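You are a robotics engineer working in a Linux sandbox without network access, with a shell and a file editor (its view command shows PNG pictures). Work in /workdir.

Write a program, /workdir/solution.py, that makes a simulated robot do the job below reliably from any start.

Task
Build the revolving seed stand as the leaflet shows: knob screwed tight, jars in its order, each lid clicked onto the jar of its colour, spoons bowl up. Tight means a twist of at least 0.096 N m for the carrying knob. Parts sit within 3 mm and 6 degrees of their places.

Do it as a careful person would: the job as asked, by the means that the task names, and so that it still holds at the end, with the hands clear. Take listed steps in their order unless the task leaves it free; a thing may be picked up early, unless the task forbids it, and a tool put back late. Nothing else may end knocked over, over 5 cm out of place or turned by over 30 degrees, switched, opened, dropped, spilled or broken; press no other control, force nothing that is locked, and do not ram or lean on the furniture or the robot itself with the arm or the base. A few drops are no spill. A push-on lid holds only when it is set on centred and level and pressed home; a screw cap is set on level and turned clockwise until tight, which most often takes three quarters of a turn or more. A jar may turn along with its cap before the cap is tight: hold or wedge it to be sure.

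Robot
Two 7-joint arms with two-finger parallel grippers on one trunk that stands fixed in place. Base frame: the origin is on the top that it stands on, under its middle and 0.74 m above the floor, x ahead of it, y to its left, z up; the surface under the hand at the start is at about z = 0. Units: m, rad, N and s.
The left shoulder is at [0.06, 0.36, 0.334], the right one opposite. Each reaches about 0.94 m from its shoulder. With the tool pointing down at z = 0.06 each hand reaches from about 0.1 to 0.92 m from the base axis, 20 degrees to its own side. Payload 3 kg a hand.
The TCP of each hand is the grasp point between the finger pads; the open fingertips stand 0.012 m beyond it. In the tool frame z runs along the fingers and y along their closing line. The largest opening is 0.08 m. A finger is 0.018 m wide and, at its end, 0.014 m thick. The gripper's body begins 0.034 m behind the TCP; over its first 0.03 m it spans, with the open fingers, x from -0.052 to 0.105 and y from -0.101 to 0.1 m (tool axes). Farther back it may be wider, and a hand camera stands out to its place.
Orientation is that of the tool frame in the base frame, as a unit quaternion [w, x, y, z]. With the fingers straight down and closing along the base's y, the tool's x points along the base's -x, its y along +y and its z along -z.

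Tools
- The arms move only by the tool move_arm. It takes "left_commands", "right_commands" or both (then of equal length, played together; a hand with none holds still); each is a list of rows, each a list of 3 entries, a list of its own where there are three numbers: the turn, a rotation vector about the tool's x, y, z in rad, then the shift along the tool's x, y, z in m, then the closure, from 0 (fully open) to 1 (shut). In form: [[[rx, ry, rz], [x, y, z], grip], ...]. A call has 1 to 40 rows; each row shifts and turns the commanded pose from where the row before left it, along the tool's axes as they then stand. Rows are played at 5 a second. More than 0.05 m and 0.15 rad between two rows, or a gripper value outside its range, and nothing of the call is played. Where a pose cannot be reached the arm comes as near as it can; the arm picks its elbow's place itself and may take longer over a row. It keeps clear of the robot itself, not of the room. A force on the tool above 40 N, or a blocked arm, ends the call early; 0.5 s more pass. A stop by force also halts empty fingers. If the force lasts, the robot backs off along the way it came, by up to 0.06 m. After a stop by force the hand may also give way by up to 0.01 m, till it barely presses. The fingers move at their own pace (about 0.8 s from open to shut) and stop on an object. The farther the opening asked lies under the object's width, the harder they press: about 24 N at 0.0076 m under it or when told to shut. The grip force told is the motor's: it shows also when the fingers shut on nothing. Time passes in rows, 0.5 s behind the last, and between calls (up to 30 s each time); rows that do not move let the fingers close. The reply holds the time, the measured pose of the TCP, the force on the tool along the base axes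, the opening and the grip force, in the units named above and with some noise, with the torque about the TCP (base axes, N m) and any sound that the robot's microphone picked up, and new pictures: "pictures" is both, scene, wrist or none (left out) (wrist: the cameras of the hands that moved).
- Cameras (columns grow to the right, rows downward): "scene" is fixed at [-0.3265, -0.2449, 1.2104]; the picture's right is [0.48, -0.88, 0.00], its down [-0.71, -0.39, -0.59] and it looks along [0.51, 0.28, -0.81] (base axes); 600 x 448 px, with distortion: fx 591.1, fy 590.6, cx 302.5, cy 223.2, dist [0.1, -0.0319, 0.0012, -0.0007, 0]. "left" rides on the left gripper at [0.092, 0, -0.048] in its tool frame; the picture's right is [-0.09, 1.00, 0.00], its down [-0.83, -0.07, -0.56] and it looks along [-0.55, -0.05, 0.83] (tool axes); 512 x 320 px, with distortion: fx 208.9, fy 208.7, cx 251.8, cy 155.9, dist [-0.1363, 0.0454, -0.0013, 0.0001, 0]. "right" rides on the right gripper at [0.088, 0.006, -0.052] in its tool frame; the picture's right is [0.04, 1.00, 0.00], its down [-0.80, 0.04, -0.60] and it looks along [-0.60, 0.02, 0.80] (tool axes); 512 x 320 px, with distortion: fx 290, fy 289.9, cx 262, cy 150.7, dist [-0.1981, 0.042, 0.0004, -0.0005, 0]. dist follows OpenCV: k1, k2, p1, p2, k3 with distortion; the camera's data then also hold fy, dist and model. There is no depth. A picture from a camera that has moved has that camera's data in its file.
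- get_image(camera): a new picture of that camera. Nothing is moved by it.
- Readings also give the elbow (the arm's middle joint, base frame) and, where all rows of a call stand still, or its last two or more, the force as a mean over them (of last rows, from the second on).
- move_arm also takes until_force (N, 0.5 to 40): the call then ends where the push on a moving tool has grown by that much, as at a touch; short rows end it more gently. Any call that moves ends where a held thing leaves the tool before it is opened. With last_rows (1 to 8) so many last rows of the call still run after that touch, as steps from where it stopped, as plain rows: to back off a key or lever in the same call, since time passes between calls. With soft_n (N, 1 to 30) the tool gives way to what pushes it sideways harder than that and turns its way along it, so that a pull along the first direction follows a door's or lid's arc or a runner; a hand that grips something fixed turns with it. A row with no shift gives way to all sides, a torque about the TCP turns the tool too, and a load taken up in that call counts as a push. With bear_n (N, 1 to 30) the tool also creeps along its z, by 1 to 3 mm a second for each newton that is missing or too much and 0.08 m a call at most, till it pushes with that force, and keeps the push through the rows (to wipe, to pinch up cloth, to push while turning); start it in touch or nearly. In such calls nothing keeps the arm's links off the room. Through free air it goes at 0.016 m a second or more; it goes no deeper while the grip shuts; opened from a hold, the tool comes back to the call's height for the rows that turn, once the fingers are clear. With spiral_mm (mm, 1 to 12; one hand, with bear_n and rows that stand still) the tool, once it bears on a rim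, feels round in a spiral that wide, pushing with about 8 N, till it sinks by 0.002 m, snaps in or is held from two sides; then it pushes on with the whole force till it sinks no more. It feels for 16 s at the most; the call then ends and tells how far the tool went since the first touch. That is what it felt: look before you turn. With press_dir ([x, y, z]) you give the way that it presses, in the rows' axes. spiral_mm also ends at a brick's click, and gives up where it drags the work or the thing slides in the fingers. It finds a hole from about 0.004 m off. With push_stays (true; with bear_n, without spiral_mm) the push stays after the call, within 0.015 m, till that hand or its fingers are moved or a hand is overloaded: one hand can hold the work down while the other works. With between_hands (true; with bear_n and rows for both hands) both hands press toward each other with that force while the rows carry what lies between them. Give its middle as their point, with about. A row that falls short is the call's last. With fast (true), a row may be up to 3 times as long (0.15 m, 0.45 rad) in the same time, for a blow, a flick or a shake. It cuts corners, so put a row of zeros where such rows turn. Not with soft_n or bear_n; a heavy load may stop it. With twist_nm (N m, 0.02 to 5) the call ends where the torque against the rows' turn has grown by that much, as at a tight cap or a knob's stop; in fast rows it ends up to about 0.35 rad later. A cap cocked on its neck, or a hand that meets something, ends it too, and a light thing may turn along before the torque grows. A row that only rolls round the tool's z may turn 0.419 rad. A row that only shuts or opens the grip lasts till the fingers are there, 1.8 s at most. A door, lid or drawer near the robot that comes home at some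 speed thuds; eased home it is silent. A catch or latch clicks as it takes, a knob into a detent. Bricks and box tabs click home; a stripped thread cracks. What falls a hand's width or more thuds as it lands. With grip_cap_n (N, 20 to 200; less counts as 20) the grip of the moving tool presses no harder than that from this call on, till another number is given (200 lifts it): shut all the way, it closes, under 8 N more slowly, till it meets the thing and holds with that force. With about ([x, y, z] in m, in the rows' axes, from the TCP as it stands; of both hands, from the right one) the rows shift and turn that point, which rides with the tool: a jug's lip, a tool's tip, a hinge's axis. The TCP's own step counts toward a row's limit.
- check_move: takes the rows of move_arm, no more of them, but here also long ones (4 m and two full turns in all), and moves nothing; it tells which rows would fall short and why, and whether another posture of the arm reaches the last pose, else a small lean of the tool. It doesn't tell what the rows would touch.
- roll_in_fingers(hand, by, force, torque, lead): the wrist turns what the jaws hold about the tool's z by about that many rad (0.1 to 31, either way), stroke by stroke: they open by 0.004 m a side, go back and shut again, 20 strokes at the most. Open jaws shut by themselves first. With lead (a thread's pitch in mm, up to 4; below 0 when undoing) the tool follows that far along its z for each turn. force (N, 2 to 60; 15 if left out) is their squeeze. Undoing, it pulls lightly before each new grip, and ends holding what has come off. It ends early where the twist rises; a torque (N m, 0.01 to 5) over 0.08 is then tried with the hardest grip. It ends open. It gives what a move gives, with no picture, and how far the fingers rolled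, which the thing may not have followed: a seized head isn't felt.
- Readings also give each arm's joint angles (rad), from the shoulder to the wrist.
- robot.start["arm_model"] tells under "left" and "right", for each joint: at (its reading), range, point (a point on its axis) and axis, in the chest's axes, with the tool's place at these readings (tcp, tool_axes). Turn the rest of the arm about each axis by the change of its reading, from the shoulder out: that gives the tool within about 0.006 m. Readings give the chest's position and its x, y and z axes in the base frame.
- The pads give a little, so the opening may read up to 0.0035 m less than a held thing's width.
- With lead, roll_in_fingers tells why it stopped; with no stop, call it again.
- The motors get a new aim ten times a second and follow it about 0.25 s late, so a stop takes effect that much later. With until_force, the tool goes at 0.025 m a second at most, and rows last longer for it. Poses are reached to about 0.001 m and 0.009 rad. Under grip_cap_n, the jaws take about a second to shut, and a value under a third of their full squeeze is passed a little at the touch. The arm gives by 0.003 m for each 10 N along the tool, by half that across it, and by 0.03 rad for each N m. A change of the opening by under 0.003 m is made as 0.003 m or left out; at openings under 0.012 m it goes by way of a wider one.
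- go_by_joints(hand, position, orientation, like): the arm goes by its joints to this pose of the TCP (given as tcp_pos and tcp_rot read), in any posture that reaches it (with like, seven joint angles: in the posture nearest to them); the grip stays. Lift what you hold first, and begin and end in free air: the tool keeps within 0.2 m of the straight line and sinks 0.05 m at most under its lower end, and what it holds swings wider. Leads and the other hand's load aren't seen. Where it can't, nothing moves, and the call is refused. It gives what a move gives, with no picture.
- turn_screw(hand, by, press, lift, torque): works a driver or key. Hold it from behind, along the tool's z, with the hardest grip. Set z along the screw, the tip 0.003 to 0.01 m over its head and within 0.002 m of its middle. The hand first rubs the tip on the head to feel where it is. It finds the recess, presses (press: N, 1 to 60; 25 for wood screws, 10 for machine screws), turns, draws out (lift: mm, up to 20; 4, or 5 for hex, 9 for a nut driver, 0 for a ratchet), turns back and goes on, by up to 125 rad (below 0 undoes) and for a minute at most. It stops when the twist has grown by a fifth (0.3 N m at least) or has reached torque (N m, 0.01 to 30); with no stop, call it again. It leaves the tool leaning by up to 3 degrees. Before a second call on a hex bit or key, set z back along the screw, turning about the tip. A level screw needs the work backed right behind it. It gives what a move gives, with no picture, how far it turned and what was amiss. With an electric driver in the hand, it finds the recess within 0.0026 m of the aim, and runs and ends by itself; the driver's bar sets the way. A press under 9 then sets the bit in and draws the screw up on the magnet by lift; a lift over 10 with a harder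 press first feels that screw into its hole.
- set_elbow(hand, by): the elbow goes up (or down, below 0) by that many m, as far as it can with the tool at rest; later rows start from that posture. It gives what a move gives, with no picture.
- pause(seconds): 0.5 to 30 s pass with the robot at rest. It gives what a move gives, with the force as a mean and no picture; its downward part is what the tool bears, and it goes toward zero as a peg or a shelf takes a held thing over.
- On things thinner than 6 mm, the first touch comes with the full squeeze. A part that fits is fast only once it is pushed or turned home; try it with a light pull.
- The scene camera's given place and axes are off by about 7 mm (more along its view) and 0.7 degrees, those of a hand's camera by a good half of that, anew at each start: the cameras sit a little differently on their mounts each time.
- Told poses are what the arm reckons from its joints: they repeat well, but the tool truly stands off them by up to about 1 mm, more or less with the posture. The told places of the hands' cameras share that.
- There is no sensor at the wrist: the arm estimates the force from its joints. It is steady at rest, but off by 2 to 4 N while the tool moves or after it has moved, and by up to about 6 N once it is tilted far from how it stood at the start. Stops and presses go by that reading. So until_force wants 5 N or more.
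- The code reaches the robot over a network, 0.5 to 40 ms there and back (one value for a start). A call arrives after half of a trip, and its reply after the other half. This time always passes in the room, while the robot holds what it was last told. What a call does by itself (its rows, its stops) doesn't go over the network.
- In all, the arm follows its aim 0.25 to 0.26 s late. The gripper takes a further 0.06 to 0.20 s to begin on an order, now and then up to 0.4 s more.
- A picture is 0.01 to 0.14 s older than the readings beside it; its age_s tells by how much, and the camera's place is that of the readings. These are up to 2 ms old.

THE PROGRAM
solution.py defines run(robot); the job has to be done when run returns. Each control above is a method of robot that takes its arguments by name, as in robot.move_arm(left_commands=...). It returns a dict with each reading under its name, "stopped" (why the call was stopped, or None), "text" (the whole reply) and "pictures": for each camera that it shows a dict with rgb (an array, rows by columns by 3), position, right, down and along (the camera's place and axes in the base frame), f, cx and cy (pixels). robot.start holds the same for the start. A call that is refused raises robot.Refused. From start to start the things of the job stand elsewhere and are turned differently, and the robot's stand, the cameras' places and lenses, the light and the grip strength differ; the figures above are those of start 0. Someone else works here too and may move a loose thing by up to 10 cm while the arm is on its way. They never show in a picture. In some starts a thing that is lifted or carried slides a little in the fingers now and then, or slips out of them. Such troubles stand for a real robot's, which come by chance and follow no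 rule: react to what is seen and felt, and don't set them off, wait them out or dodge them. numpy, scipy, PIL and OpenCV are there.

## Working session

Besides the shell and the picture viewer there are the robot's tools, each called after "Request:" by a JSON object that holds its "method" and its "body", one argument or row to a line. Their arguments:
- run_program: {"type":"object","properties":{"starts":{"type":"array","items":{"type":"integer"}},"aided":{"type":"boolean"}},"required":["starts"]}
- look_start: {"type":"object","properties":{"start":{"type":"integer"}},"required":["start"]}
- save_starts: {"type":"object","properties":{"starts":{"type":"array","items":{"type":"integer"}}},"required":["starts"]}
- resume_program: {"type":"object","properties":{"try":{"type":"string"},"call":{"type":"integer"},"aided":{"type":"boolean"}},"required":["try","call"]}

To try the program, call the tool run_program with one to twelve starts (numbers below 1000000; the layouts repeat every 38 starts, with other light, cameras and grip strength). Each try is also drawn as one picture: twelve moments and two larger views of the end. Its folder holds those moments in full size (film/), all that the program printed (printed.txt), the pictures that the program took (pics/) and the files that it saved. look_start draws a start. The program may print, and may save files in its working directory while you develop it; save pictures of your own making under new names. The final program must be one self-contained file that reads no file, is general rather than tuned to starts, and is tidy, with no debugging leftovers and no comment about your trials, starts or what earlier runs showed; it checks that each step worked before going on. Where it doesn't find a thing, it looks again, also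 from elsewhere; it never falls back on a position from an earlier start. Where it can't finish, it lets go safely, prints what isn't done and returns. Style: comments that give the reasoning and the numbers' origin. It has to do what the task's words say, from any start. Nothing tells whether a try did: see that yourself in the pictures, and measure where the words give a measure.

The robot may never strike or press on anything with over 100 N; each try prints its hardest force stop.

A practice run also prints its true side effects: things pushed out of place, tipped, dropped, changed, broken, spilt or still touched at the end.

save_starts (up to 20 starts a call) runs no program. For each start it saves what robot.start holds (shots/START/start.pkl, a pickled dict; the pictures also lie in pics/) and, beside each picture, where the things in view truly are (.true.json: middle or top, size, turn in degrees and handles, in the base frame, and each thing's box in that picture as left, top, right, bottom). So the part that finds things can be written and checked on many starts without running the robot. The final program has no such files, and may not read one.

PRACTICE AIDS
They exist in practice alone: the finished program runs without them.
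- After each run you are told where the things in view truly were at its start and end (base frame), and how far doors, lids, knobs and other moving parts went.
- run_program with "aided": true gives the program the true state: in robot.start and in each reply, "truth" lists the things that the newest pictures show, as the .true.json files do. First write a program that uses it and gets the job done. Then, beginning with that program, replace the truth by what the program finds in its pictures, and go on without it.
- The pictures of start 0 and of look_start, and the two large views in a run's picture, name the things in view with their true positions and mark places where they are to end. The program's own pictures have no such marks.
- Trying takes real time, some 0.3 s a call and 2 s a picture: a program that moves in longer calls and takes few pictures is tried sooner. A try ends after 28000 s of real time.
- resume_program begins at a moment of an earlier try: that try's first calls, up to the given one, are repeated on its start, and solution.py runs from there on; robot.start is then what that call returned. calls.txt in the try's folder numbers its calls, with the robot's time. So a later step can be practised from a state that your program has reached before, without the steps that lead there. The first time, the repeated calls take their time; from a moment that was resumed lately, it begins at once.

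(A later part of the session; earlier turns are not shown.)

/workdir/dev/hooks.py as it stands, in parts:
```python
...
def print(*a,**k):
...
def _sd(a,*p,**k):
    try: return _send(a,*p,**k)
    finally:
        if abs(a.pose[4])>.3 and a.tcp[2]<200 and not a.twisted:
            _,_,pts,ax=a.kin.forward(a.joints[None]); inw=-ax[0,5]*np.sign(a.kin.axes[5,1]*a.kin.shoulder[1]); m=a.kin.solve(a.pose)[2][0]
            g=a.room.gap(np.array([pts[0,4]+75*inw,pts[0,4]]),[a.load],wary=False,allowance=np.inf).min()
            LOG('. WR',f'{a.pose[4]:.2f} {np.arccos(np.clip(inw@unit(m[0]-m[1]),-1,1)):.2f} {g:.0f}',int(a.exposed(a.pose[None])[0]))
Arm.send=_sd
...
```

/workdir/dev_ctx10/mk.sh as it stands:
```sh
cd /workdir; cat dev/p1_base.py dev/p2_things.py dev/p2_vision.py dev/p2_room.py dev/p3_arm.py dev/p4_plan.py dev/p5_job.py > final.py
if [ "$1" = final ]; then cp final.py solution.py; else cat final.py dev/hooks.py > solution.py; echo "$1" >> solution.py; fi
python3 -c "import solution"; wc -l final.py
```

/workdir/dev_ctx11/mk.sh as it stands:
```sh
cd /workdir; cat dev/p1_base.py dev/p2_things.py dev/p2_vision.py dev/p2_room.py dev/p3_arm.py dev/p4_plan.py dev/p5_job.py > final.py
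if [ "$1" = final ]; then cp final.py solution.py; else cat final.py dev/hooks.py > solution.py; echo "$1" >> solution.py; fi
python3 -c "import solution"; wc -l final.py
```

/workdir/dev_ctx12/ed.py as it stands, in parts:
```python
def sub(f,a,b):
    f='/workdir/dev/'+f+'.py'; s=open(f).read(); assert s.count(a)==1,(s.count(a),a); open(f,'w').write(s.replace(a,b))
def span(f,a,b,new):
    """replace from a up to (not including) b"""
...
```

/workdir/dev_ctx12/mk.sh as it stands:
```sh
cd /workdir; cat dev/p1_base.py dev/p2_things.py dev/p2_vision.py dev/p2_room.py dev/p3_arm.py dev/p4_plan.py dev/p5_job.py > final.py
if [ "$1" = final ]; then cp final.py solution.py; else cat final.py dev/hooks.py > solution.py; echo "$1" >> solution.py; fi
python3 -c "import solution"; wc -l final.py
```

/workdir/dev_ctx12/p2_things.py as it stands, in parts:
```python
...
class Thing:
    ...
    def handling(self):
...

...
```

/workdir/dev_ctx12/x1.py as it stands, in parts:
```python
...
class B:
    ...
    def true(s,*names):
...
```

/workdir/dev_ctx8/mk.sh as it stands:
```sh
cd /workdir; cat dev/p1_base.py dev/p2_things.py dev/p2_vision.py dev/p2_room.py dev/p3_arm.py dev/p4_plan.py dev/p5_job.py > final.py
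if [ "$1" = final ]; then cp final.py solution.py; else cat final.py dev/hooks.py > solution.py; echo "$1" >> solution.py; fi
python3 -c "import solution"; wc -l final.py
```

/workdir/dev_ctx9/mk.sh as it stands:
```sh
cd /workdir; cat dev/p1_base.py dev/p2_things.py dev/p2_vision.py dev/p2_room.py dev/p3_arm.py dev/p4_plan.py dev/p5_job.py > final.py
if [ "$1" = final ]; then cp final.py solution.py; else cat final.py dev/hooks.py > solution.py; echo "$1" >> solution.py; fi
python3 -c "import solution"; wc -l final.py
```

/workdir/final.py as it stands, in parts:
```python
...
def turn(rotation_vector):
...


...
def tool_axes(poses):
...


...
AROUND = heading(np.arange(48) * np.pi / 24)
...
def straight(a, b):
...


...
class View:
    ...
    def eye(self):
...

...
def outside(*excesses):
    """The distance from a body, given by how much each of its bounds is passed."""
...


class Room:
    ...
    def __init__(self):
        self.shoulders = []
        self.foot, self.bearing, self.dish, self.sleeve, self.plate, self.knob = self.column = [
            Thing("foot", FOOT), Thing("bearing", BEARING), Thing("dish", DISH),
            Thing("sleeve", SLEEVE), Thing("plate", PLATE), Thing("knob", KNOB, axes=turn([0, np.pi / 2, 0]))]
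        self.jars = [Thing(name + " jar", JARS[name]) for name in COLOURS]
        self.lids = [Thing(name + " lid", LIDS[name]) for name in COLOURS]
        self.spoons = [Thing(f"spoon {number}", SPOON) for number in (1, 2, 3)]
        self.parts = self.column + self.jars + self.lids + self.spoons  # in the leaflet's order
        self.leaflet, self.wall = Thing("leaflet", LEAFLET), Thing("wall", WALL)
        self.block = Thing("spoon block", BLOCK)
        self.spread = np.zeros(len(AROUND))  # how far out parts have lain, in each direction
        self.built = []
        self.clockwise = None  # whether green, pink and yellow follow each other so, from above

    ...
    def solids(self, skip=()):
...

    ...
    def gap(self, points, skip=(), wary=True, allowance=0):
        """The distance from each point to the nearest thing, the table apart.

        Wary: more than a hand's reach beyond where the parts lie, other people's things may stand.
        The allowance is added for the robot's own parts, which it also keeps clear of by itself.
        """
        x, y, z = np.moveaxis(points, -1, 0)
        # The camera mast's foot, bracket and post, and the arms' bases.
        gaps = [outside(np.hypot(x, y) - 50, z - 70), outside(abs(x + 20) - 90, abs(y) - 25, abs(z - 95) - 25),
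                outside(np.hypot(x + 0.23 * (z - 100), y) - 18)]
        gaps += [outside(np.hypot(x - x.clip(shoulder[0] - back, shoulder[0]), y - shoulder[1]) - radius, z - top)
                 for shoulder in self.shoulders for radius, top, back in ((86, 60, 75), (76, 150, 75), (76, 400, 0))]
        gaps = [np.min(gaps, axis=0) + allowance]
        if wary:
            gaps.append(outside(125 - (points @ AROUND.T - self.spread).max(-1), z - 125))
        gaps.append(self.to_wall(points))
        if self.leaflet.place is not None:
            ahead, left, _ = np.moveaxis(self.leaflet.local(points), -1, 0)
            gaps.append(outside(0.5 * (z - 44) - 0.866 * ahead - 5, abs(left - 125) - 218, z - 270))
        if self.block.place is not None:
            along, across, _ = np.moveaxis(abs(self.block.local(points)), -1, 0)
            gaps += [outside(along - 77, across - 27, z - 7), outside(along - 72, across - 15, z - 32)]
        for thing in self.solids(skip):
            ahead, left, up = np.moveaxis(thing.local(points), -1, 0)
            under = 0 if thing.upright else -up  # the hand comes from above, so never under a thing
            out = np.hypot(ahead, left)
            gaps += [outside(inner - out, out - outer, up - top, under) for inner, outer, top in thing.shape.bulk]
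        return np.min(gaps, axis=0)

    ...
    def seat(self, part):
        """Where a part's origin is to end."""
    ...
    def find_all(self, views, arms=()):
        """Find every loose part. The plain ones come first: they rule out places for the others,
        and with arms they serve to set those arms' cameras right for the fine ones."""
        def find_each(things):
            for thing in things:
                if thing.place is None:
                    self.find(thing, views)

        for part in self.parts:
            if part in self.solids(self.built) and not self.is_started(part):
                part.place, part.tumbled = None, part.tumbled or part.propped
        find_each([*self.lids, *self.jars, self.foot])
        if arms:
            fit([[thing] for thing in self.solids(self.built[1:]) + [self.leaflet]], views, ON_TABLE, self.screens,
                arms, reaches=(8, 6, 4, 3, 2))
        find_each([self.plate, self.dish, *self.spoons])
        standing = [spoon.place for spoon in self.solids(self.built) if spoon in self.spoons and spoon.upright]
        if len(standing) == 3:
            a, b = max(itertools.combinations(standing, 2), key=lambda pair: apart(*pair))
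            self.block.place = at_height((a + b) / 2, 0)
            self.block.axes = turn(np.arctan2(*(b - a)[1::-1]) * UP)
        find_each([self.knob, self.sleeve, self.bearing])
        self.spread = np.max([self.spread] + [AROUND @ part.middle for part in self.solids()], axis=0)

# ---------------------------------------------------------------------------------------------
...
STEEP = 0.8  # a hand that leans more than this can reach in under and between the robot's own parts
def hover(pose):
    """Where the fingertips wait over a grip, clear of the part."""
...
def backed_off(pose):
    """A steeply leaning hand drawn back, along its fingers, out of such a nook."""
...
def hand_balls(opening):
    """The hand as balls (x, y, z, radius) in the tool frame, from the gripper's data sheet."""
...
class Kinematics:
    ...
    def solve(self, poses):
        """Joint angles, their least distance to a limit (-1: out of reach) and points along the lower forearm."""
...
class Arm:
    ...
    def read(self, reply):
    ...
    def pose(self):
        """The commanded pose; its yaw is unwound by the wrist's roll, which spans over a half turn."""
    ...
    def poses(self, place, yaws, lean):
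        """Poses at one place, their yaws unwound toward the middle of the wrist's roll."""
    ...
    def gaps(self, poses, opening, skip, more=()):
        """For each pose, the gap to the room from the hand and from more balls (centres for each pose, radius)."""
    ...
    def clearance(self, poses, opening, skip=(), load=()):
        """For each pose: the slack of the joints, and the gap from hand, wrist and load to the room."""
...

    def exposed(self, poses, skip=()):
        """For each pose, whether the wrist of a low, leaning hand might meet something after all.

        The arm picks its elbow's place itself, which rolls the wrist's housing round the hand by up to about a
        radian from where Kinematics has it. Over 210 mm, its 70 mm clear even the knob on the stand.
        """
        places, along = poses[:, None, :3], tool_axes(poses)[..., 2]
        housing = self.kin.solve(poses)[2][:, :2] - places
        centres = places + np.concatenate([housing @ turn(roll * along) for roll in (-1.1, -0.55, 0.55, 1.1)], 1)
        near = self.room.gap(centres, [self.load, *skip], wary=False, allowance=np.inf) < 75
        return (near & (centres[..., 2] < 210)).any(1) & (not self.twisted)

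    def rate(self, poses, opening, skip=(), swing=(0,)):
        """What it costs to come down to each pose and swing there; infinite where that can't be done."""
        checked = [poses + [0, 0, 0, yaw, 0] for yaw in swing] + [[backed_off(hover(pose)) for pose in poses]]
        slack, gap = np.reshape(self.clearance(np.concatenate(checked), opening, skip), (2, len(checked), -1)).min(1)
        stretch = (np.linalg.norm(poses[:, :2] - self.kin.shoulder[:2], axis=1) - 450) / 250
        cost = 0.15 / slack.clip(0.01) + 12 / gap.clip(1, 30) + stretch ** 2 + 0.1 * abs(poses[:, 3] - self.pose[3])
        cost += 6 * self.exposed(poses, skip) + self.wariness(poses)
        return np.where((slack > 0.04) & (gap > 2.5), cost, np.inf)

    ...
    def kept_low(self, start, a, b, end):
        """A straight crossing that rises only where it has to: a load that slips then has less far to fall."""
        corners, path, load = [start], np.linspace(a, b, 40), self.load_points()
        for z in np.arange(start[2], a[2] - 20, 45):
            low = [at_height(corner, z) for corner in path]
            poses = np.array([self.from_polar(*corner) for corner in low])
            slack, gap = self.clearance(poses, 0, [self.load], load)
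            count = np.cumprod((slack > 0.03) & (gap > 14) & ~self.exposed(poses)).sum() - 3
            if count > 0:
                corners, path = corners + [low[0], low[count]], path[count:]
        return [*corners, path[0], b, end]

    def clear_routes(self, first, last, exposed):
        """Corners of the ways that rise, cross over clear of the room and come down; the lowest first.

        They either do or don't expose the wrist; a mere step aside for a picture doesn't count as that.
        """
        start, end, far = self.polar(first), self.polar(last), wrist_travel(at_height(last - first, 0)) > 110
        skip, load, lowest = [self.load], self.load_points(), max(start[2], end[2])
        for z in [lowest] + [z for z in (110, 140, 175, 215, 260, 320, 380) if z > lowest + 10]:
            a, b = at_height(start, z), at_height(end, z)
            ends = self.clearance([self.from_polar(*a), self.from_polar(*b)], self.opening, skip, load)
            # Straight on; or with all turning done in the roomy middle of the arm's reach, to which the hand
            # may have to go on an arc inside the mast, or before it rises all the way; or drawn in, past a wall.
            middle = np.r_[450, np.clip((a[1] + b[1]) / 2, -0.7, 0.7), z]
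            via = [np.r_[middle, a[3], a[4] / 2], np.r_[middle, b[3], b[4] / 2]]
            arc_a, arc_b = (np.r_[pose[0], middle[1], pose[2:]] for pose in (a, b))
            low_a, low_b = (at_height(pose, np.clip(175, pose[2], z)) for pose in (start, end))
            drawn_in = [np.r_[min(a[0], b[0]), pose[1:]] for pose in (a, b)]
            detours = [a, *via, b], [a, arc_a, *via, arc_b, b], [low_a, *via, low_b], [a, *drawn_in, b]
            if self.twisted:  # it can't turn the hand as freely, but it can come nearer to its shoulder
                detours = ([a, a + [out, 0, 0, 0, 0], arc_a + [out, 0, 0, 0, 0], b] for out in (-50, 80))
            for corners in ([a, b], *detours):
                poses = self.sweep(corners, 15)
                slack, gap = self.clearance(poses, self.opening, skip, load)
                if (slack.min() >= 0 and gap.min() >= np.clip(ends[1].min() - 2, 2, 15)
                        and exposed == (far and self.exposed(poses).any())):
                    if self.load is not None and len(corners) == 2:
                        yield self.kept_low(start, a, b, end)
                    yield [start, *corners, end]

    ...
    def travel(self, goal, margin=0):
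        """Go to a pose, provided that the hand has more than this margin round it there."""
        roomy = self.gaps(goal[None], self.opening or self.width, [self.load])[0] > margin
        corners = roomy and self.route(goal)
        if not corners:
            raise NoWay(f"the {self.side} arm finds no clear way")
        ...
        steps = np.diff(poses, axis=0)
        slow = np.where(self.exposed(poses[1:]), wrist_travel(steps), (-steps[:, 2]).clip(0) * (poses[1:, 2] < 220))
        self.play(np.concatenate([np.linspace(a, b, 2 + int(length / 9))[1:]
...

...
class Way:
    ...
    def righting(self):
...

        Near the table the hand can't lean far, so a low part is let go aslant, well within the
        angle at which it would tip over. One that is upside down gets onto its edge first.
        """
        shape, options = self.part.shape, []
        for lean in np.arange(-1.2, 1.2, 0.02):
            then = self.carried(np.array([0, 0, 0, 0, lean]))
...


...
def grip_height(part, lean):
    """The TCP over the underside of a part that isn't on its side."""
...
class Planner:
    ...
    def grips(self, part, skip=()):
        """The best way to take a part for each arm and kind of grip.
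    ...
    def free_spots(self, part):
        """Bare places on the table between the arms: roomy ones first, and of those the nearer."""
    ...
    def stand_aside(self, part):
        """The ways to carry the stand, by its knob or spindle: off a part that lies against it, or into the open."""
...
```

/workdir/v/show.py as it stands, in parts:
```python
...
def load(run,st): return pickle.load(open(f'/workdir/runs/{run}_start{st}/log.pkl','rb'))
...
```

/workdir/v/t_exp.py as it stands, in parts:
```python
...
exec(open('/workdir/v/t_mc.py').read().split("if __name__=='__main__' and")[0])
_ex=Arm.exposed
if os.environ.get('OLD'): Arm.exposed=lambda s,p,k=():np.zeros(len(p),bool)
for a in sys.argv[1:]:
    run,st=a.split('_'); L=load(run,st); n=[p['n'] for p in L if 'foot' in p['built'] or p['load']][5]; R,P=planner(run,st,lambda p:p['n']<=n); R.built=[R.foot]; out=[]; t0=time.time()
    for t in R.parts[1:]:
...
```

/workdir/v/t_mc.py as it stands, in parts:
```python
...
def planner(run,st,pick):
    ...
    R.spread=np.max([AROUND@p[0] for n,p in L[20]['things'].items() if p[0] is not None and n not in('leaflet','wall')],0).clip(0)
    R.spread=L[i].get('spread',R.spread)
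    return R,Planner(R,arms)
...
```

```bash
cd /workdir && cat > /tmp/e.py <<'E'
import sys; sys.path.insert(0,'/workdir/dev'); from ed import *
span('p3_arm','    def exposed(self, poses, skip=()):','    def rate(self','''    def exposure(self, poses, skip=()):
        """For each pose, how likely (0 to 1) the wrist of a low, leaning hand is to meet something after all.

        The arm picks its elbow's place itself. That rolls the wrist's housing round the hand: mostly by under half a
        radian from where Kinematics has it, but right round after the wrist has been straight. Higher than 210 mm,
        its 70 mm clear even the knob on the stand.
        """
        places, along, rolls = poses[:, None, :3], tool_axes(poses)[..., 2], np.arange(-5, 7) * np.pi / 6
        housing = self.kin.solve(poses)[2][:, :1] - places
        centres = places + np.concatenate([housing @ turn(roll * along) for roll in rolls], 1)
        near = self.room.gap(centres, [self.load, *skip], wary=False, allowance=np.inf) < 75
        return (near * (centres[..., 2] < 210) / (1 + rolls ** 2)).max(1) * (not self.twisted)

''')
sub('p3_arm','cost += 6 * self.exposed(poses, skip)','cost += 10 * self.exposure(poses, skip)')
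sub('p3_arm','& ~self.exposed(poses))','& (self.exposure(poses) == 0))')
sub('p3_arm','(far and self.exposed(poses).any())','(far and self.exposure(poses).any())')
sub('p3_arm','np.where(self.exposed(poses[1:]),','np.where(self.exposure(poses[1:]),')
sub('p4_plan','''        Near the table the hand can't lean far, so a low part is let go aslant, well within the
        angle at which it would tip over. One that is upside down gets onto its edge first.
''','''        The hand can't lean far, or its camera or wrist would come down on the table. So a part may be let go aslant,
        well within the angle at which it would tip over. One that is upside down gets onto its edge first.
''')
sub('p4_plan','np.arange(-1.2, 1.2, 0.02)','np.arange(-1.2, STEEP - 0.01, 0.02)')
sub('hooks','int(a.exposed(a.pose[None])[0])','round(a.exposure(a.pose[None])[0],2)')
E
python3 /tmp/e.py; sh dev/mk.sh ""; awk 'length>120' final.py; sed -i 's/Arm.exposed/Arm.exposure/g; s/o+=.<P>.\*int(e\[0\])+.<D>.\*int(e\[1\])/o+=f"<P{e[0]:.1f}>"*bool(e[0])+f"<D{e[1]:.1f}>"*bool(e[1])+f"({w.drop[4]:.1f})"*(t is R.knob and abs(w.drop[4]-w.pick[4])>.1).__bool__()/' v/t_exp.py
python3 - <<'E' > /tmp/lays.txt
import glob,os
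d={}
for f in sorted(glob.glob('runs/0[45]*/log.pkl')):
    r,s=f.split('/')[1].split('_start')
    if int(r)>=47 and int(r) not in(56,57) and os.path.getsize(f)>3e7: d[int(s)%38]=r+'_'+s
v=[d[k] for k in sorted(d)]; print(*v[::2]); print(*v[1::2])
E
wc -w /tmp/lays.txt; (OMP_NUM_THREADS=1 python3 v/t_exp.py $(sed -n 1p /tmp/lays.txt) > /tmp/a.txt 2>&1 &) ; OMP_NUM_THREADS=1 python3 v/t_exp.py $(sed -n 2p /tmp/lays.txt) > /tmp/b.txt 2>&1; while pgrep -f t_exp.py >/dev/null; do sleep 3; [ $(wc -l < /tmp/a.txt) -ge $(sed -n 1p /tmp/lays.txt | wc -w) ] && break; done; cat /tmp/a.txt /tmp/b.txt | cut -c1-130
```

```text
2154 final.py
38 /tmp/lays.txt
053_76 15s bearing:r<P0.3>S<D0.1> knob:r(-0.7)S
058_78 52s bearing:S<P0.2> knob:rr<P0.3>(-0.6)S
053_80 17s knob:rr(-0.7)S
053_82 15s bearing:r<P0.2><D0.5>S<P0.1> knob:r<P0.1><D0.2>(-0.7)S
054_84 22s bearing:S<P0.2> dish:S<P0.1> knob:r<D0.2>r<P0.3><D0.2>(-0.8)S jar:r<P0.1>S
054_86 43s knob:Mr<P0.1>r<D0.1>(-0.8)S
054_88 15s knob:r(-0.7)S lid:S<P0.1>
054_90 26s dish:rT knob:r<P0.2>r<P0.2>(-0.7)S lid:rS
052_54 19s knob:r<P0.3>r<P0.2>(-0.8)S
051_56 25s bearing:rS knob:r<P0.1>r(-0.8)S jar:rS lid:rS
051_58 21s bearing:S<P0.1> dish:S<P0.1> knob:rr<D0.2>(-0.8)S
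050_60 19s knob:r<P0.2>r(-0.7)S
051_62 34s knob:rrr<P0.5>(-0.8)S
051_64 20s knob:rr(-0.7)S lid:S<P0.1>
058_66 125s bearing:rS<P0.3> knob:r<P0.5>(-0.8)S
052_68 14s bearing:? knob:r<P0.3><D0.2>(-0.8)S
058_70 41s knob:rr(-0.8)S lid:rS
058_72 17s bearing:r<P0.2><D0.3>S knob:r<P0.3>(-0.8)S
052_74 18s knob:rr<P0.2>(-0.7)S lid:S<P0.1>
053_77 18s dish:S<P0.1> knob:r<P0.2>r(-0.7)S
058_79 20s bearing:r<D0.2>S<P0.2> knob:r<P0.3>r<P0.2>(-0.8)S
053_81 20s knob:r<P0.2>r<P0.2>(-0.7)S
053_83 22s bearing:S<D0.1> knob:rr<P0.2>(-0.7)S
054_85 25s knob:rrr<P0.2><D0.1>(-0.8)S
054_87 17s bearing:r<D0.3>S<P0.1> knob:r<P0.2>(-0.8)S
054_89 19s knob:r<P0.1>(-0.8)S jar:S<P0.3><D0.3> 1:MS
054_91 16s bearing:rS knob:r(-0.7)S
050_55 23s bearing:S<D0.1> dish:rT knob:r<P0.3>r<P0.3>(-0.7)S
058_95 23s knob:rr<P0.5>(-0.7)S lid:dS<P0.3>
051_59 17s knob:r(-0.8)S
051_61 20s sleeve:r<P0.2><D0.3>S knob:rr(-0.8)S
051_63 23s knob:r<P0.1>r(-0.7)S lid:S<P0.2>
058_65 14s knob:r<P0.5>(-0.8)S
052_67 18s knob:rr(-0.7)S
052_69 21s knob:rr<P0.3>(-0.7)S lid:r<P0.1>S
058_71 26s knob:rr(-0.7)S lid:S<D0.2>
058_73 20s knob:r<P0.1>r<P0.5>(-0.7)S lid:rS
058_75 17s bearing:r<P0.5><D0.3>S dish:S<D0.2> knob:r(-0.7)S
```

```bash
cd /workdir && for r in 054_start86 054_start90 050_start55 051_start62 054_start85 054_start89; do echo -n "$r: "; grep "===" runs/$r/log.txt | sed 's/.*=== //; s/ \(left\|right\) .*seat=/:/; s/True/S/; s/False/r/' | cut -c1-20 | head -12 | tr '\n' ' '; echo; done; sed 's/R.built=\[R.foot\]; out/R.built=[R.foot]; print(P.site_is_good(),[t.name for t in R.parts[3:] if P.is_in_the_way(t)],R.dish.place,R.dish.upright); continue; out/' v/t_exp.py > /tmp/t2.py; python3 /tmp/t2.py 054_86 054_90 050_55 054_89 058_95
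```

```text
054_start86: bearing:S dish:S sleeve:S sleeve:S plate:S STAND foot left [408 knob:r knob:r knob:r knob:r knob:r knob:S 
054_start90: bearing:S bearing:S dish:r dish:S sleeve:S plate:S knob:r knob:r knob:S green jar:S pink jar:S yellow jar:S 
050_start55: bearing:S dish:r dish:S sleeve:S plate:S knob:r knob:r knob:S green jar:S pink jar:S yellow jar:S green lid:S 
051_start62: bearing:S dish:S sleeve:S plate:S yellow jar:r knob:r knob:r knob:S knob:r knob:S green jar:S pink jar:S 
054_start85: pink lid:r yellow lid:r bearing:r bearing:S bearing:S dish:S sleeve:S plate:S yellow jar:r knob:r DRAG knob right [ 46 knob:r 
054_start89: foot:r bearing:S bearing:S dish:S sleeve:S plate:S knob:r knob:S green jar:S pink jar:r pink jar:S yellow jar:S 
True [] [232.58 426.81   0.02] True
True [] [111.9  533.32  -0.  ] True
True [] [155.69 502.22   0.01] True
True [] [318.58 301.77  -0.03] True
True [] [314.83 335.     0.01] True
```

```bash
cd /workdir && OLD=1 python3 v/t_exp.py 054_90 050_55 058_95; sed 's/if w.drop is None: o+=.T.; break/print(t.name,w.pick,w.drop,t.tilt,t.place) if t is R.dish else 0\n            if w.drop is None: raise SystemExit/' v/t_exp.py > /tmp/t2.py; python3 /tmp/t2.py 054_90; grep "=== dish" runs/054_start90/log.txt; grep -n "def come_to_rest" -A16 dev/p2_things.py
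```

```text
054_90 20s bearing:S<D0.1> dish:rT knob:r<P0.2><D0.5>r<P0.1><D0.3>(-0.7)S lid:S<P0.2> lid:r<D0.1>S<P0.2>
050_55 16s bearing:S<P0.2><D0.2> dish:rT knob:r<P0.3><D0.1>r<D0.3>(-0.8)S
058_95 16s bearing:S<D0.2> dish:S<P0.1><D0.3> knob:r<P0.5>r<P0.5>(-0.7)S lid:S<P0.1> lid:S<P0.2> lid:dS<P0.3>
dish [111.91 533.32  17.     2.09   0.  ] None 0.00025179531324137416 [111.9  533.32  -0.  ]
 279  355.8  > take === dish left [113.8 534.3  19.4   1.6   0.4] -> [213.  -78.   19.4  -0.8   0.4] seat=False
 353  448.6  > take === dish left [212.2 -79.1  19.9  -0.3   0.7] -> [311.9 120.2  46.4  -0.3   0.7] seat=True
201:    def come_to_rest(self):
202-        """Let go on the table, it drops into the nearest of its resting poses."""
203-        tilt, lift, _ = self.rests[0]
204-        self.place, self.axes = at_height(self.place, lift), turn(self.yaw * UP) @ turn([0, tilt, 0])
205-        return self
206-
207-    def become(self, other):
208-        self.place, self.axes = other.place, other.axes
209-
210-    def move(self, shift, rotation, pivot):
211-        self.place, self.axes = pivot + shift + rotation @ (self.place - pivot), rotation @ self.axes
212-        return self
```

```bash
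cd /workdir && cat > /tmp/t3.py <<'E'
exec(open('/workdir/v/t_mc.py').read().split("if __name__=='__main__' and")[0])
for a in sys.argv[1:]:
    run,st=a.split('_'); L=load(run,st); n=[p['n'] for p in L if 'foot' in p['built'] or p['load']][5]; R,P=planner(run,st,lambda p:p['n']<=n); R.built=[R.foot]
    t=R.bearing; t.place,t.axes=R.seat(t),np.eye(3); R.built.append(t); t=R.dish
    print(a,'foot',R.foot.place,'grips',[(w.arm.side,w.pick[3:],round(w.cost,1)) for w in P.grips(t)],'spots',P.free_spots(t),t.handling.leans)
    for w in itertools.islice(P.stand_aside(t),1): print('stand',w.drop)
    print({p.name:p.place[:2].round().tolist() for p in R.solids()})
E
python3 /tmp/t3.py 054_90 050_55; grep -n "Handling" -A12 dev/p2_things.py | sed -n 1,45p | cut -c1-170; grep "=== \(dish\|STAND\|foot\)" runs/050_start55/log.txt runs/050_start52/log.txt runs/04*_start1[47]/log.txt | cut -c1-170
```

```text
054_90 foot [312.6  120.31  -0.06] grips [] spots [array([216., -78.,   0.])] (0.72,)
stand [312.6   60.31  66.     0.79   0.  ]
{'foot': [313.0, 120.0], 'bearing': [313.0, 120.0], 'dish': [112.0, 533.0], 'sleeve': [223.0, 300.0], 'plate': [390.0, 335.0], 'knob': [241.0, 387.0], 'green jar': [338.0, -135.0], 'pink jar': [330.0, -52.0], 'yellow jar': [131.0, 10.0], 'green lid': [121.0, 137.0], 'pink lid': [383.0, -256.0], 'yellow lid': [460.0, 463.0], 'spoon 1': [473.0, -122.0], 'spoon 2': [465.0, -73.0], 'spoon 3': [457.0, -24.0]}
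050_55 foot [362.02 136.23  -0.03] grips [] spots [array([294., -99.,   0.]), array([327., -75.,   0.]), array([258., -78.,   0.]), array([ 312., -135.,    0.]), array([291., -54.,   0.]), array([222., -60.,   0.]), array([183., -45.,   0.]), array([255., -36.,   0.]), array([213., -18.,   0.]), array([183.,   9.,   0.]), array([183.,  51.,   0.])] (0.72,)
stand [327.58  53.08  66.     0.79   0.  ]
{'foot': [362.0, 136.0], 'bearing': [362.0, 136.0], 'dish': [156.0, 502.0], 'sleeve': [451.0, 221.0], 'plate': [356.0, 357.0], 'knob': [531.0, 223.0], 'green jar': [254.0, 153.0], 'pink jar': [191.0, -194.0], 'yellow jar': [526.0, -64.0], 'green lid': [326.0, -250.0], 'pink lid': [244.0, 259.0], 'yellow lid': [512.0, 94.0], 'spoon 1': [447.0, -70.0], 'spoon 2': [439.0, -119.0], 'spoon 3': [455.0, -21.0]}
122:class Handling:
123-    width: float  # between the pads
124-    grip: float  # the TCP's height over the part's origin
125-    entry: float = 0  # the origin's height over the table as it meets its seat's mouth
126-    home: float = 0  # and when it is all the way on
127-    pinch: float = 0  # where along it the pads take it from the side, if they can
128-    floor: float = 0  # the part's own face under the fingertips
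129-    leans: tuple = (0, 0.36, 0.72, -0.45)
130-
131-
132-SPINDLE_TOP = 91.0
133-# The palm is 34 mm behind the TCP, so the two lowest parts go down the spindle only in a leaning hand.
134-HANDLING = {
135:    FOOT: Handling(8, 66),
136:    BEARING: Handling(36.5, 13.5, SPINDLE_TOP, 16.3, pinch=5, leans=(0.72,)),
137:    DISH: Handling(23.7, 17, SPINDLE_TOP, 26.4, floor=3.5, leans=(0.72,)),
138:    SLEEVE: Handling(18.5, 15, SPINDLE_TOP, 44.5, pinch=9),
139:    PLATE: Handling(23.7, 17, SPINDLE_TOP, 59.6, floor=3.5),
140:    KNOB: Handling(29, 48, SPINDLE_TOP, 79.8, pinch=47, leans=(0,)),
141:    SPOON: Handling(6, 71.5, 76.2, 29.3, pinch=65),
142:    **{shape: Handling(41, 57, 63.2, 29.3, pinch=50) for shape in JARS.values()},
143:    **{shape: Handling(46.2, 13.5, 91.3, 83, pinch=6) for shape in LIDS.values()},
144-}
145-
146-
147-@dataclass(eq=False)
148-class Thing:
149-    name: str
150-    shape: Shape
151-    place: np.ndarray = None  # None while it isn't known
152-    axes: np.ndarray = field(default_factory=lambda: np.eye(3))
153-    tumbled: bool = False  # it may have ended on any face, and hasn't been seen from close by since
154-    held_at: np.ndarray = None  # where a hand last had it
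155-
runs/050_start55/log.txt: 759  502.2  > take === dish left [157.5 499.8  20.   -0.    0.7] -> [258.  -81.   20.   -2.1   0.7] seat=False
runs/050_start55/log.txt: 824  585.0  > take === dish left [259.5 -80.6  19.9   0.    0.7] -> [360.9 134.2  46.4  -0.    0.7] seat=True
runs/050_start52/log.txt: 322  418.1  > take === dish left [115.5 534.4  20.    0.3   0.7] -> [312.6 120.8  46.4  -0.3   0.7] seat=True
runs/045_start14/log.txt: 677  812.9  > take === dish left [113.7 534.4  20.    0.5   0.7] -> [331.5 103.3  46.4   0.3   0.7] seat=True
runs/045_start17/log.txt: 239  317.3  > take === dish left [157.  504.   20.    0.2   0.7] -> [361.2 136.2  46.4   0.    0.7] seat=True
```

```bash
cd /workdir && cat > /tmp/t3.py <<'E'
exec(open('/workdir/v/t_mc.py').read().split("if __name__=='__main__' and")[0])
for a in sys.argv[1:]:
    run,st=a.split('_'); L=load(run,st); n=[p['n'] for p in L if 'foot' in p['built'] or p['load']][5]; R,P=planner(run,st,lambda p:p['n']<=n); R.built=[R.foot]
    t=R.bearing; t.place,t.axes=R.seat(t),np.eye(3); R.built.append(t); t=R.dish; arm=P.arms[0]; print(a,t.upright,t.propped,t.lying,t.tumbled)
    for lean in (.36,.55,.72,.82,.91):
        poses=arm.poses(t.along(grip_height(t,lean)),np.arange(72)*np.pi/36,lean)
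        s,g=arm.clearance(poses,33,[t]); s2,g2=arm.clearance(np.array([backed_off(hover(p)) for p in poses]),33,[t])
        sl,gp=np.minimum(s,s2),np.minimum(g,g2); o=np.argsort(-np.minimum(sl/.04,gp/2.5))[:3]
        print(lean,poses[0,2].round(1),[(poses[i,3].round(2).item(),s[i].round(3).item(),s2[i].round(3).item(),g[i].round(1).item(),g2[i].round(1).item()) for i in o])
E
python3 /tmp/t3.py 054_90 050_55
```

```text
054_90 True False False False
0.36 19.4 [(1.31, -0.058, -0.118, 11.4, 13.2), (1.22, -0.057, -0.118, 11.3, 13.2), (1.4, -0.056, -0.119, 11.2, 13.1)]
0.55 19.9 [(1.13, 0.062, 0.01, 2.0, 11.3), (1.05, 0.061, 0.007, 4.1, 11.2), (1.22, 0.062, 0.012, 0.4, 11.1)]
0.72 20.0 [(0.26, 0.112, 0.027, 3.4, 7.2), (0.35, 0.122, 0.042, 1.2, 5.5), (0.17, 0.102, 0.01, 6.4, 8.5)]
0.82 19.8 [(0.0, 0.127, 0.15, 11.9, 10.0), (-0.09, 0.113, 0.119, 9.4, 17.4), (0.09, 0.14, 0.18, 8.8, 4.6)]
0.91 19.5 [(-0.09, 0.155, 0.185, 6.5, 14.9), (0.0, 0.171, 0.217, 6.5, 5.9), (-0.17, 0.139, 0.151, 4.9, 24.7)]
050_55 True False False False
0.36 19.4 [(0.96, -0.084, -0.147, 12.1, 8.8), (1.05, -0.082, -0.148, 11.6, 8.8), (0.87, -0.081, -0.148, 11.1, 8.7)]
0.55 19.9 [(0.96, 0.035, -0.017, -0.7, 11.8), (1.05, 0.035, -0.017, -1.0, 11.8), (0.87, 0.035, -0.018, 0.1, 12.0)]
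0.72 20.0 [(0.0, 0.094, 0.007, 0.8, 5.1), (0.09, 0.102, 0.022, -0.2, 4.4), (0.17, 0.11, 0.036, -0.4, 4.2)]
0.82 19.8 [(-0.35, 0.099, 0.111, 3.7, 4.7), (-0.26, 0.111, 0.141, 7.1, 2.5), (-0.17, 0.124, 0.169, 3.3, 2.3)]
0.91 19.5 [(-0.44, 0.127, 0.146, -1.0, 4.7), (-0.35, 0.142, 0.178, 6.0, -2.6), (-0.7, 0.08, 0.042, -4.8, 27.1)]
```

```bash
cd /workdir && sed -i 's/(.36,.55,.72,.82,.91)/(.76,.79)/' /tmp/t3.py && cat >> /tmp/t3.py <<'E'
    p=poses[o[:1]]; _,_,fa=arm.kin.solve(p); print(' hand',arm.gaps(p,33,[t]),'forearm',R.gap(fa,[t],allowance=28)-70)
    hb=hand_balls(33); c=p[:,None,:3]+hb[:,:3]@tool_axes(p).transpose(0,2,1); g=(R.gap(c,[t],allowance=.4*hb[:,3])-hb[:,3])[0]; print(hb[g.argmin()],c[0,g.argmin()],g.min())
E
python3 /tmp/t3.py 054_90 050_55; grep -n "leans" dev/p*.py | cut -c1-150; awk '$1>=215 && $1<=760' runs/050_start55/log.txt | grep -v "^ *[0-9]* *[0-9.]* *\. \|check" | cut -c1-150 | head -20;  awk '$1>=215 && $1<=760' runs/050_start55/log.txt | grep check | cut -c14-260 | sed 's/row [0-9, ]*//g; s/short by.*//' | sort | uniq -c | sort -rn | head -5
```

```text
054_90 True False False False
0.76 19.9 [(0.26, 0.133, 0.05, 2.6, 5.2), (0.17, 0.122, 0.032, 5.7, 7.6), (0.09, 0.111, 0.014, 9.4, 9.7)]
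0.79 19.8 [(0.17, 0.137, 0.049, 5.2, 6.7), (0.26, 0.149, 0.067, 1.9, 3.7), (0.09, 0.125, 0.031, 9.1, 9.2)]
 hand [5.24] forearm [[ 69.62  69.98 102.94  89.35]]
[-12.  84. -88.  17.] [167.2  628.37  73.25] 5.242380980227949
050_55 True False False False
0.76 19.9 [(-0.09, 0.104, 0.015, 1.6, 4.3), (-0.17, 0.094, -0.003, 4.4, 6.8), (-0.0, 0.115, 0.031, -0.4, 2.6)]
0.79 19.9 [(-0.09, 0.12, 0.032, 0.9, 2.7), (-0.17, 0.109, 0.014, 3.8, 5.4), (-0.26, 0.097, -0.005, 7.5, 8.4)]
 hand [0.93] forearm [[65.56 61.22 97.66 85.08]]
[-12.  84. -88.  17.] [233.7  579.72  73.26] 0.9286983249534728
dev/p2_things.py:110:# The leaflet is an A3 sheet that leans back by 30 degrees. Its origin is on the table, under the
dev/p2_things.py:129:    leans: tuple = (0, 0.36, 0.72, -0.45)
dev/p2_things.py:136:    BEARING: Handling(36.5, 13.5, SPINDLE_TOP, 16.3, pinch=5, leans=(0.72,)),
dev/p2_things.py:137:    DISH: Handling(23.7, 17, SPINDLE_TOP, 26.4, floor=3.5, leans=(0.72,)),
dev/p2_things.py:140:    KNOB: Handling(29, 48, SPINDLE_TOP, 79.8, pinch=47, leans=(0,)),
dev/p3_arm.py:6:STEEP = 0.8  # a hand that leans more than this can reach in under and between the robot's own parts
dev/p4_plan.py:102:        for lean in Handling.leans + (0.82, 0.91, 0.98) * (handling.pinch > 0):
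dev/p4_plan.py:172:            if lean in part.handling.leans:  # the fingers have room only if they close across the spoke
dev/p4_plan.py:182:            if way.upright in part.handling.leans or part.shape is SPOON and abs(way.upright) < 1.25:
dev/p4_plan.py:218:            return any(np.isfinite(self.seating(arm, part, part.handling.leans[0], skip=loose)[0])
dev/p4_plan.py:285:        for arm, lean, spot in itertools.product(self.arms, Handling.leans + (0.91, 1.05), spots):
dev/p4_plan.py:326:        for arm, lean in itertools.product(self.arms, part.handling.leans):
 224  264.8  ! go_by_joints left [-0.11 -1.61 -1.24  3.03 -0.92  1.8   1.15] clock: 264.8
 229  268.6  ! go_by_joints left [-0.79 -0.92 -0.01  2.72 -0.    1.33  0.  ] clock: 268.6
 242  272.5  ! go_by_joints left [-1.8  -1.69  1.27  3.03  0.94  1.85 -1.24] clock: 272.5
 251  276.3  ! go_by_joints left [-0.8  -0.92  0.    2.72  0.    1.34  0.01] clock: 276.3
 264  280.1  ! go_by_joints left [-1.83 -1.49  1.18  3.03  0.88  1.75 -0.96] clock: 280.1
 280  285.9  ! go_by_joints left [-0.8  -0.92 -0.    2.72 -0.    1.34 -0.  ] clock: 285.9
 292  291.4  ! go_by_joints left [ 0.2  -1.41 -1.11  3.   -0.94  1.89 -2.78] clock: 291.4
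 302  297.3  ! go_by_joints left [-0.79 -0.92 -0.01  2.72 -0.    1.34  0.  ] clock: 297.3
 304  302.8  ! go_by_joints left [ 0.29 -1.52 -1.12  3.03 -1.03  2.01 -2.92] clock: 302.8
 317  307.3  ! go_by_joints left [-0.79 -0.92 -0.    2.72 -0.01  1.33  0.01] clock: 307.3
 440  316.5  ! go_by_joints left [-1.41 -1.68  1.52  3.03  0.81  1.66 -1.63] clock: 316.5
 445  317.4  ! advance no hand can go on with the dish score 0.71 bearing[362.5 135.5  17.9]t1.1 err[ 0.4 -0.5  0.5]T2
 445  317.4 PRINT Setback: no hand can go on with the dish.
 477  343.3  < see_stand 0.74 foot[361.  135.    0.4]t0.0 err[-1.  -0.1  0.5]T0
 477  343.3  < find_all 
 493  361.8  ! go_by_joints left [-0.8  -0.92 -0.01  2.72 -0.    1.34  0.  ] clock: 361.8
 506  365.7  ! go_by_joints left [-1.81 -1.72  1.29  3.03  0.95  1.88 -1.26] clock: 365.7
 533  372.0  ! go_by_joints left [-0.8  -0.92 -0.01  2.72  0.    1.34  0.  ] clock: 372.0
 550  377.6  ! go_by_joints left [ 0.23 -1.45 -1.13  3.   -0.96  1.93 -2.75] clock: 377.6
 555  383.2  ! go_by_joints left [-0.8  -0.92 -0.    2.72 -0.    1.34  0.01] clock: 383.2
    215 check left hand would fall short: (: the arm would meet the robot's body; 
     91 check left hand would fall short: (: joint 2, 4 at its end (1 is at the shoulder); 
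     45 check right hand would fall short: (: the arm would meet the robot's body; 
     22 check right hand would fall short: (: the arm would meet the other arm; 
      8 check right hand would fall short: (: joint 2, 4 at its end (1 is at the shoulder); 
```

```bash
cd /workdir && cat > /tmp/t4.py <<'E'
import json,glob,numpy as np,collections
A=np.c_[np.cos(np.arange(72)*np.pi/36),np.sin(np.arange(72)*np.pi/36)]
own={'iron stand foot':62,'turning dish':73,'jar plate':72}; res=collections.defaultdict(list)
for s in range(38):
    T={}
    for f in glob.glob(f'shots/{s}/**/*.true.json',recursive=True):
        d=json.load(open(f)); d=d if isinstance(d,list) else d.get('things') or d.get('truth')
        for t in d: T[t['name'],tuple(np.round(t.get('centre',t.get('top'))[:2],2))]=t
    P=[(np.array(t['centre'][:2])*1000,own.get(n,25)) for (n,_),t in T.items() if n in own or any(k in n for k in('seed','jar lid','bearing','sleeve','knob'))]
    old=np.max([A@p+125 for p,r in P],0); new=np.max([A@p+r+100 for p,r in P],0)
    for (n,_),t in T.items():
        if not(n in own or any(k in n for k in('seed','jar lid','bearing','sleeve','knob','leaflet','spoon block'))):
            c=np.array(t.get('centre',t.get('top'))[:2])*1000; res[n].append(((A@c-old).max()-53,(A@c-new).max()-53))
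for n,v in res.items(): print(n,len(v),np.min(v,0).round())
E
python3 /tmp/t4.py; cat > /tmp/e.py <<'E'
import sys; sys.path.insert(0,'/workdir/dev'); from ed import *
sub('p2_room','outside(125 - (points @ AROUND.T','outside(100 - (points @ AROUND.T')
sub('p2_room','''        self.spread = np.max([self.spread] + [AROUND @ part.middle for part in self.solids()], axis=0)
''','''        edges = [AROUND @ part.middle + max(part.shape.radius, 25) for part in self.solids()]
        self.spread = np.max([self.spread, *edges], axis=0)
''')
sub('p2_room','self.spread = np.zeros(len(AROUND))  #','self.spread = np.full(len(AROUND), 25.0)  #')
E
python3 /tmp/e.py; grep -n "spread" dev/p*.py | cut -c1-140; sed -i "s/    R.spread=L\[i\].get('spread',R.spread)/    R.spread=np.max([L[i].get('spread',R.spread)+25]+[AROUND@t.middle+t.shape.radius for t in R.solids()],0)/" v/t_mc.py; sed -i 's/(.76,.79)/(.72,)/' /tmp/t3.py; python3 /tmp/t3.py 054_90 050_55; python3 v/t_exp.py 054_90 050_55
```

```text
steel canister lid 19 [21. 21.]
steel canister 5 [98. 98.]
dev/p2_room.py:22:        self.spread = np.full(len(AROUND), 25.0)  # how far out parts have lain, in each direction
dev/p2_room.py:55:            gaps.append(outside(100 - (points @ AROUND.T - self.spread).max(-1), z - 125))
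dev/p2_room.py:268:        self.spread = np.max([self.spread, *edges], axis=0)
dev/p2_vision.py:69:        """With its edges spread by so many mm at a place, so that a coarse search can't step over them."""
dev/p2_vision.py:144:        spread = np.r_[np.array([0.05, 0.07]) + 0.25 * np.abs(colour[:2]), leeway]
dev/p2_vision.py:145:        return (np.exp(-0.5 * (((self.tints - colour) / spread) ** 2).sum(2)) * self.clear).astype(np.float32)
dev/p2_vision.py:218:    spread = np.concatenate([freedom] * len(groups) + [(4, 4, 6, 0.008, 0.008, 0.008)] * len(arms))
dev/p2_vision.py:222:        normal_matrix, pull = np.diag(spread ** -2), -moved / spread ** 2
dev/p2_vision.py:230:            rows = np.zeros((len(points), len(spread) // 6, 6))
054_90 True False False False
0.72 20.0 [(1.31, 0.178, 0.129, 9.2, 48.4), (1.22, 0.178, 0.128, 9.5, 48.7), (1.4, 0.177, 0.127, 9.3, 48.4)]
 hand [9.19] forearm [[ 79.45  79.42 115.82  98.31]]
[   0.    0. -200.   52.] [146.04 660.71 170.31] 9.189597144773984
050_55 True False False False
0.72 20.0 [(0.96, 0.151, 0.1, 9.5, 48.7), (1.05, 0.151, 0.099, 9.2, 48.2), (0.87, 0.15, 0.099, 10.6, 47.7)]
 hand [9.54] forearm [[ 81.62  79.71 107.61  91.51]]
[   0.    0. -200.   52.] [231.33 610.25 170.33] 9.539817058743765
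054_90 19s knob:r<P0.2>r<P0.2>(-0.7)S lid:rS
050_55 16s bearing:S<D0.1> knob:r<P0.3>r<P0.3>(-0.7)S
```

```bash
cd /workdir && sh dev/mk.sh ""; awk 'length>120' final.py
```

```text
2155 final.py
```

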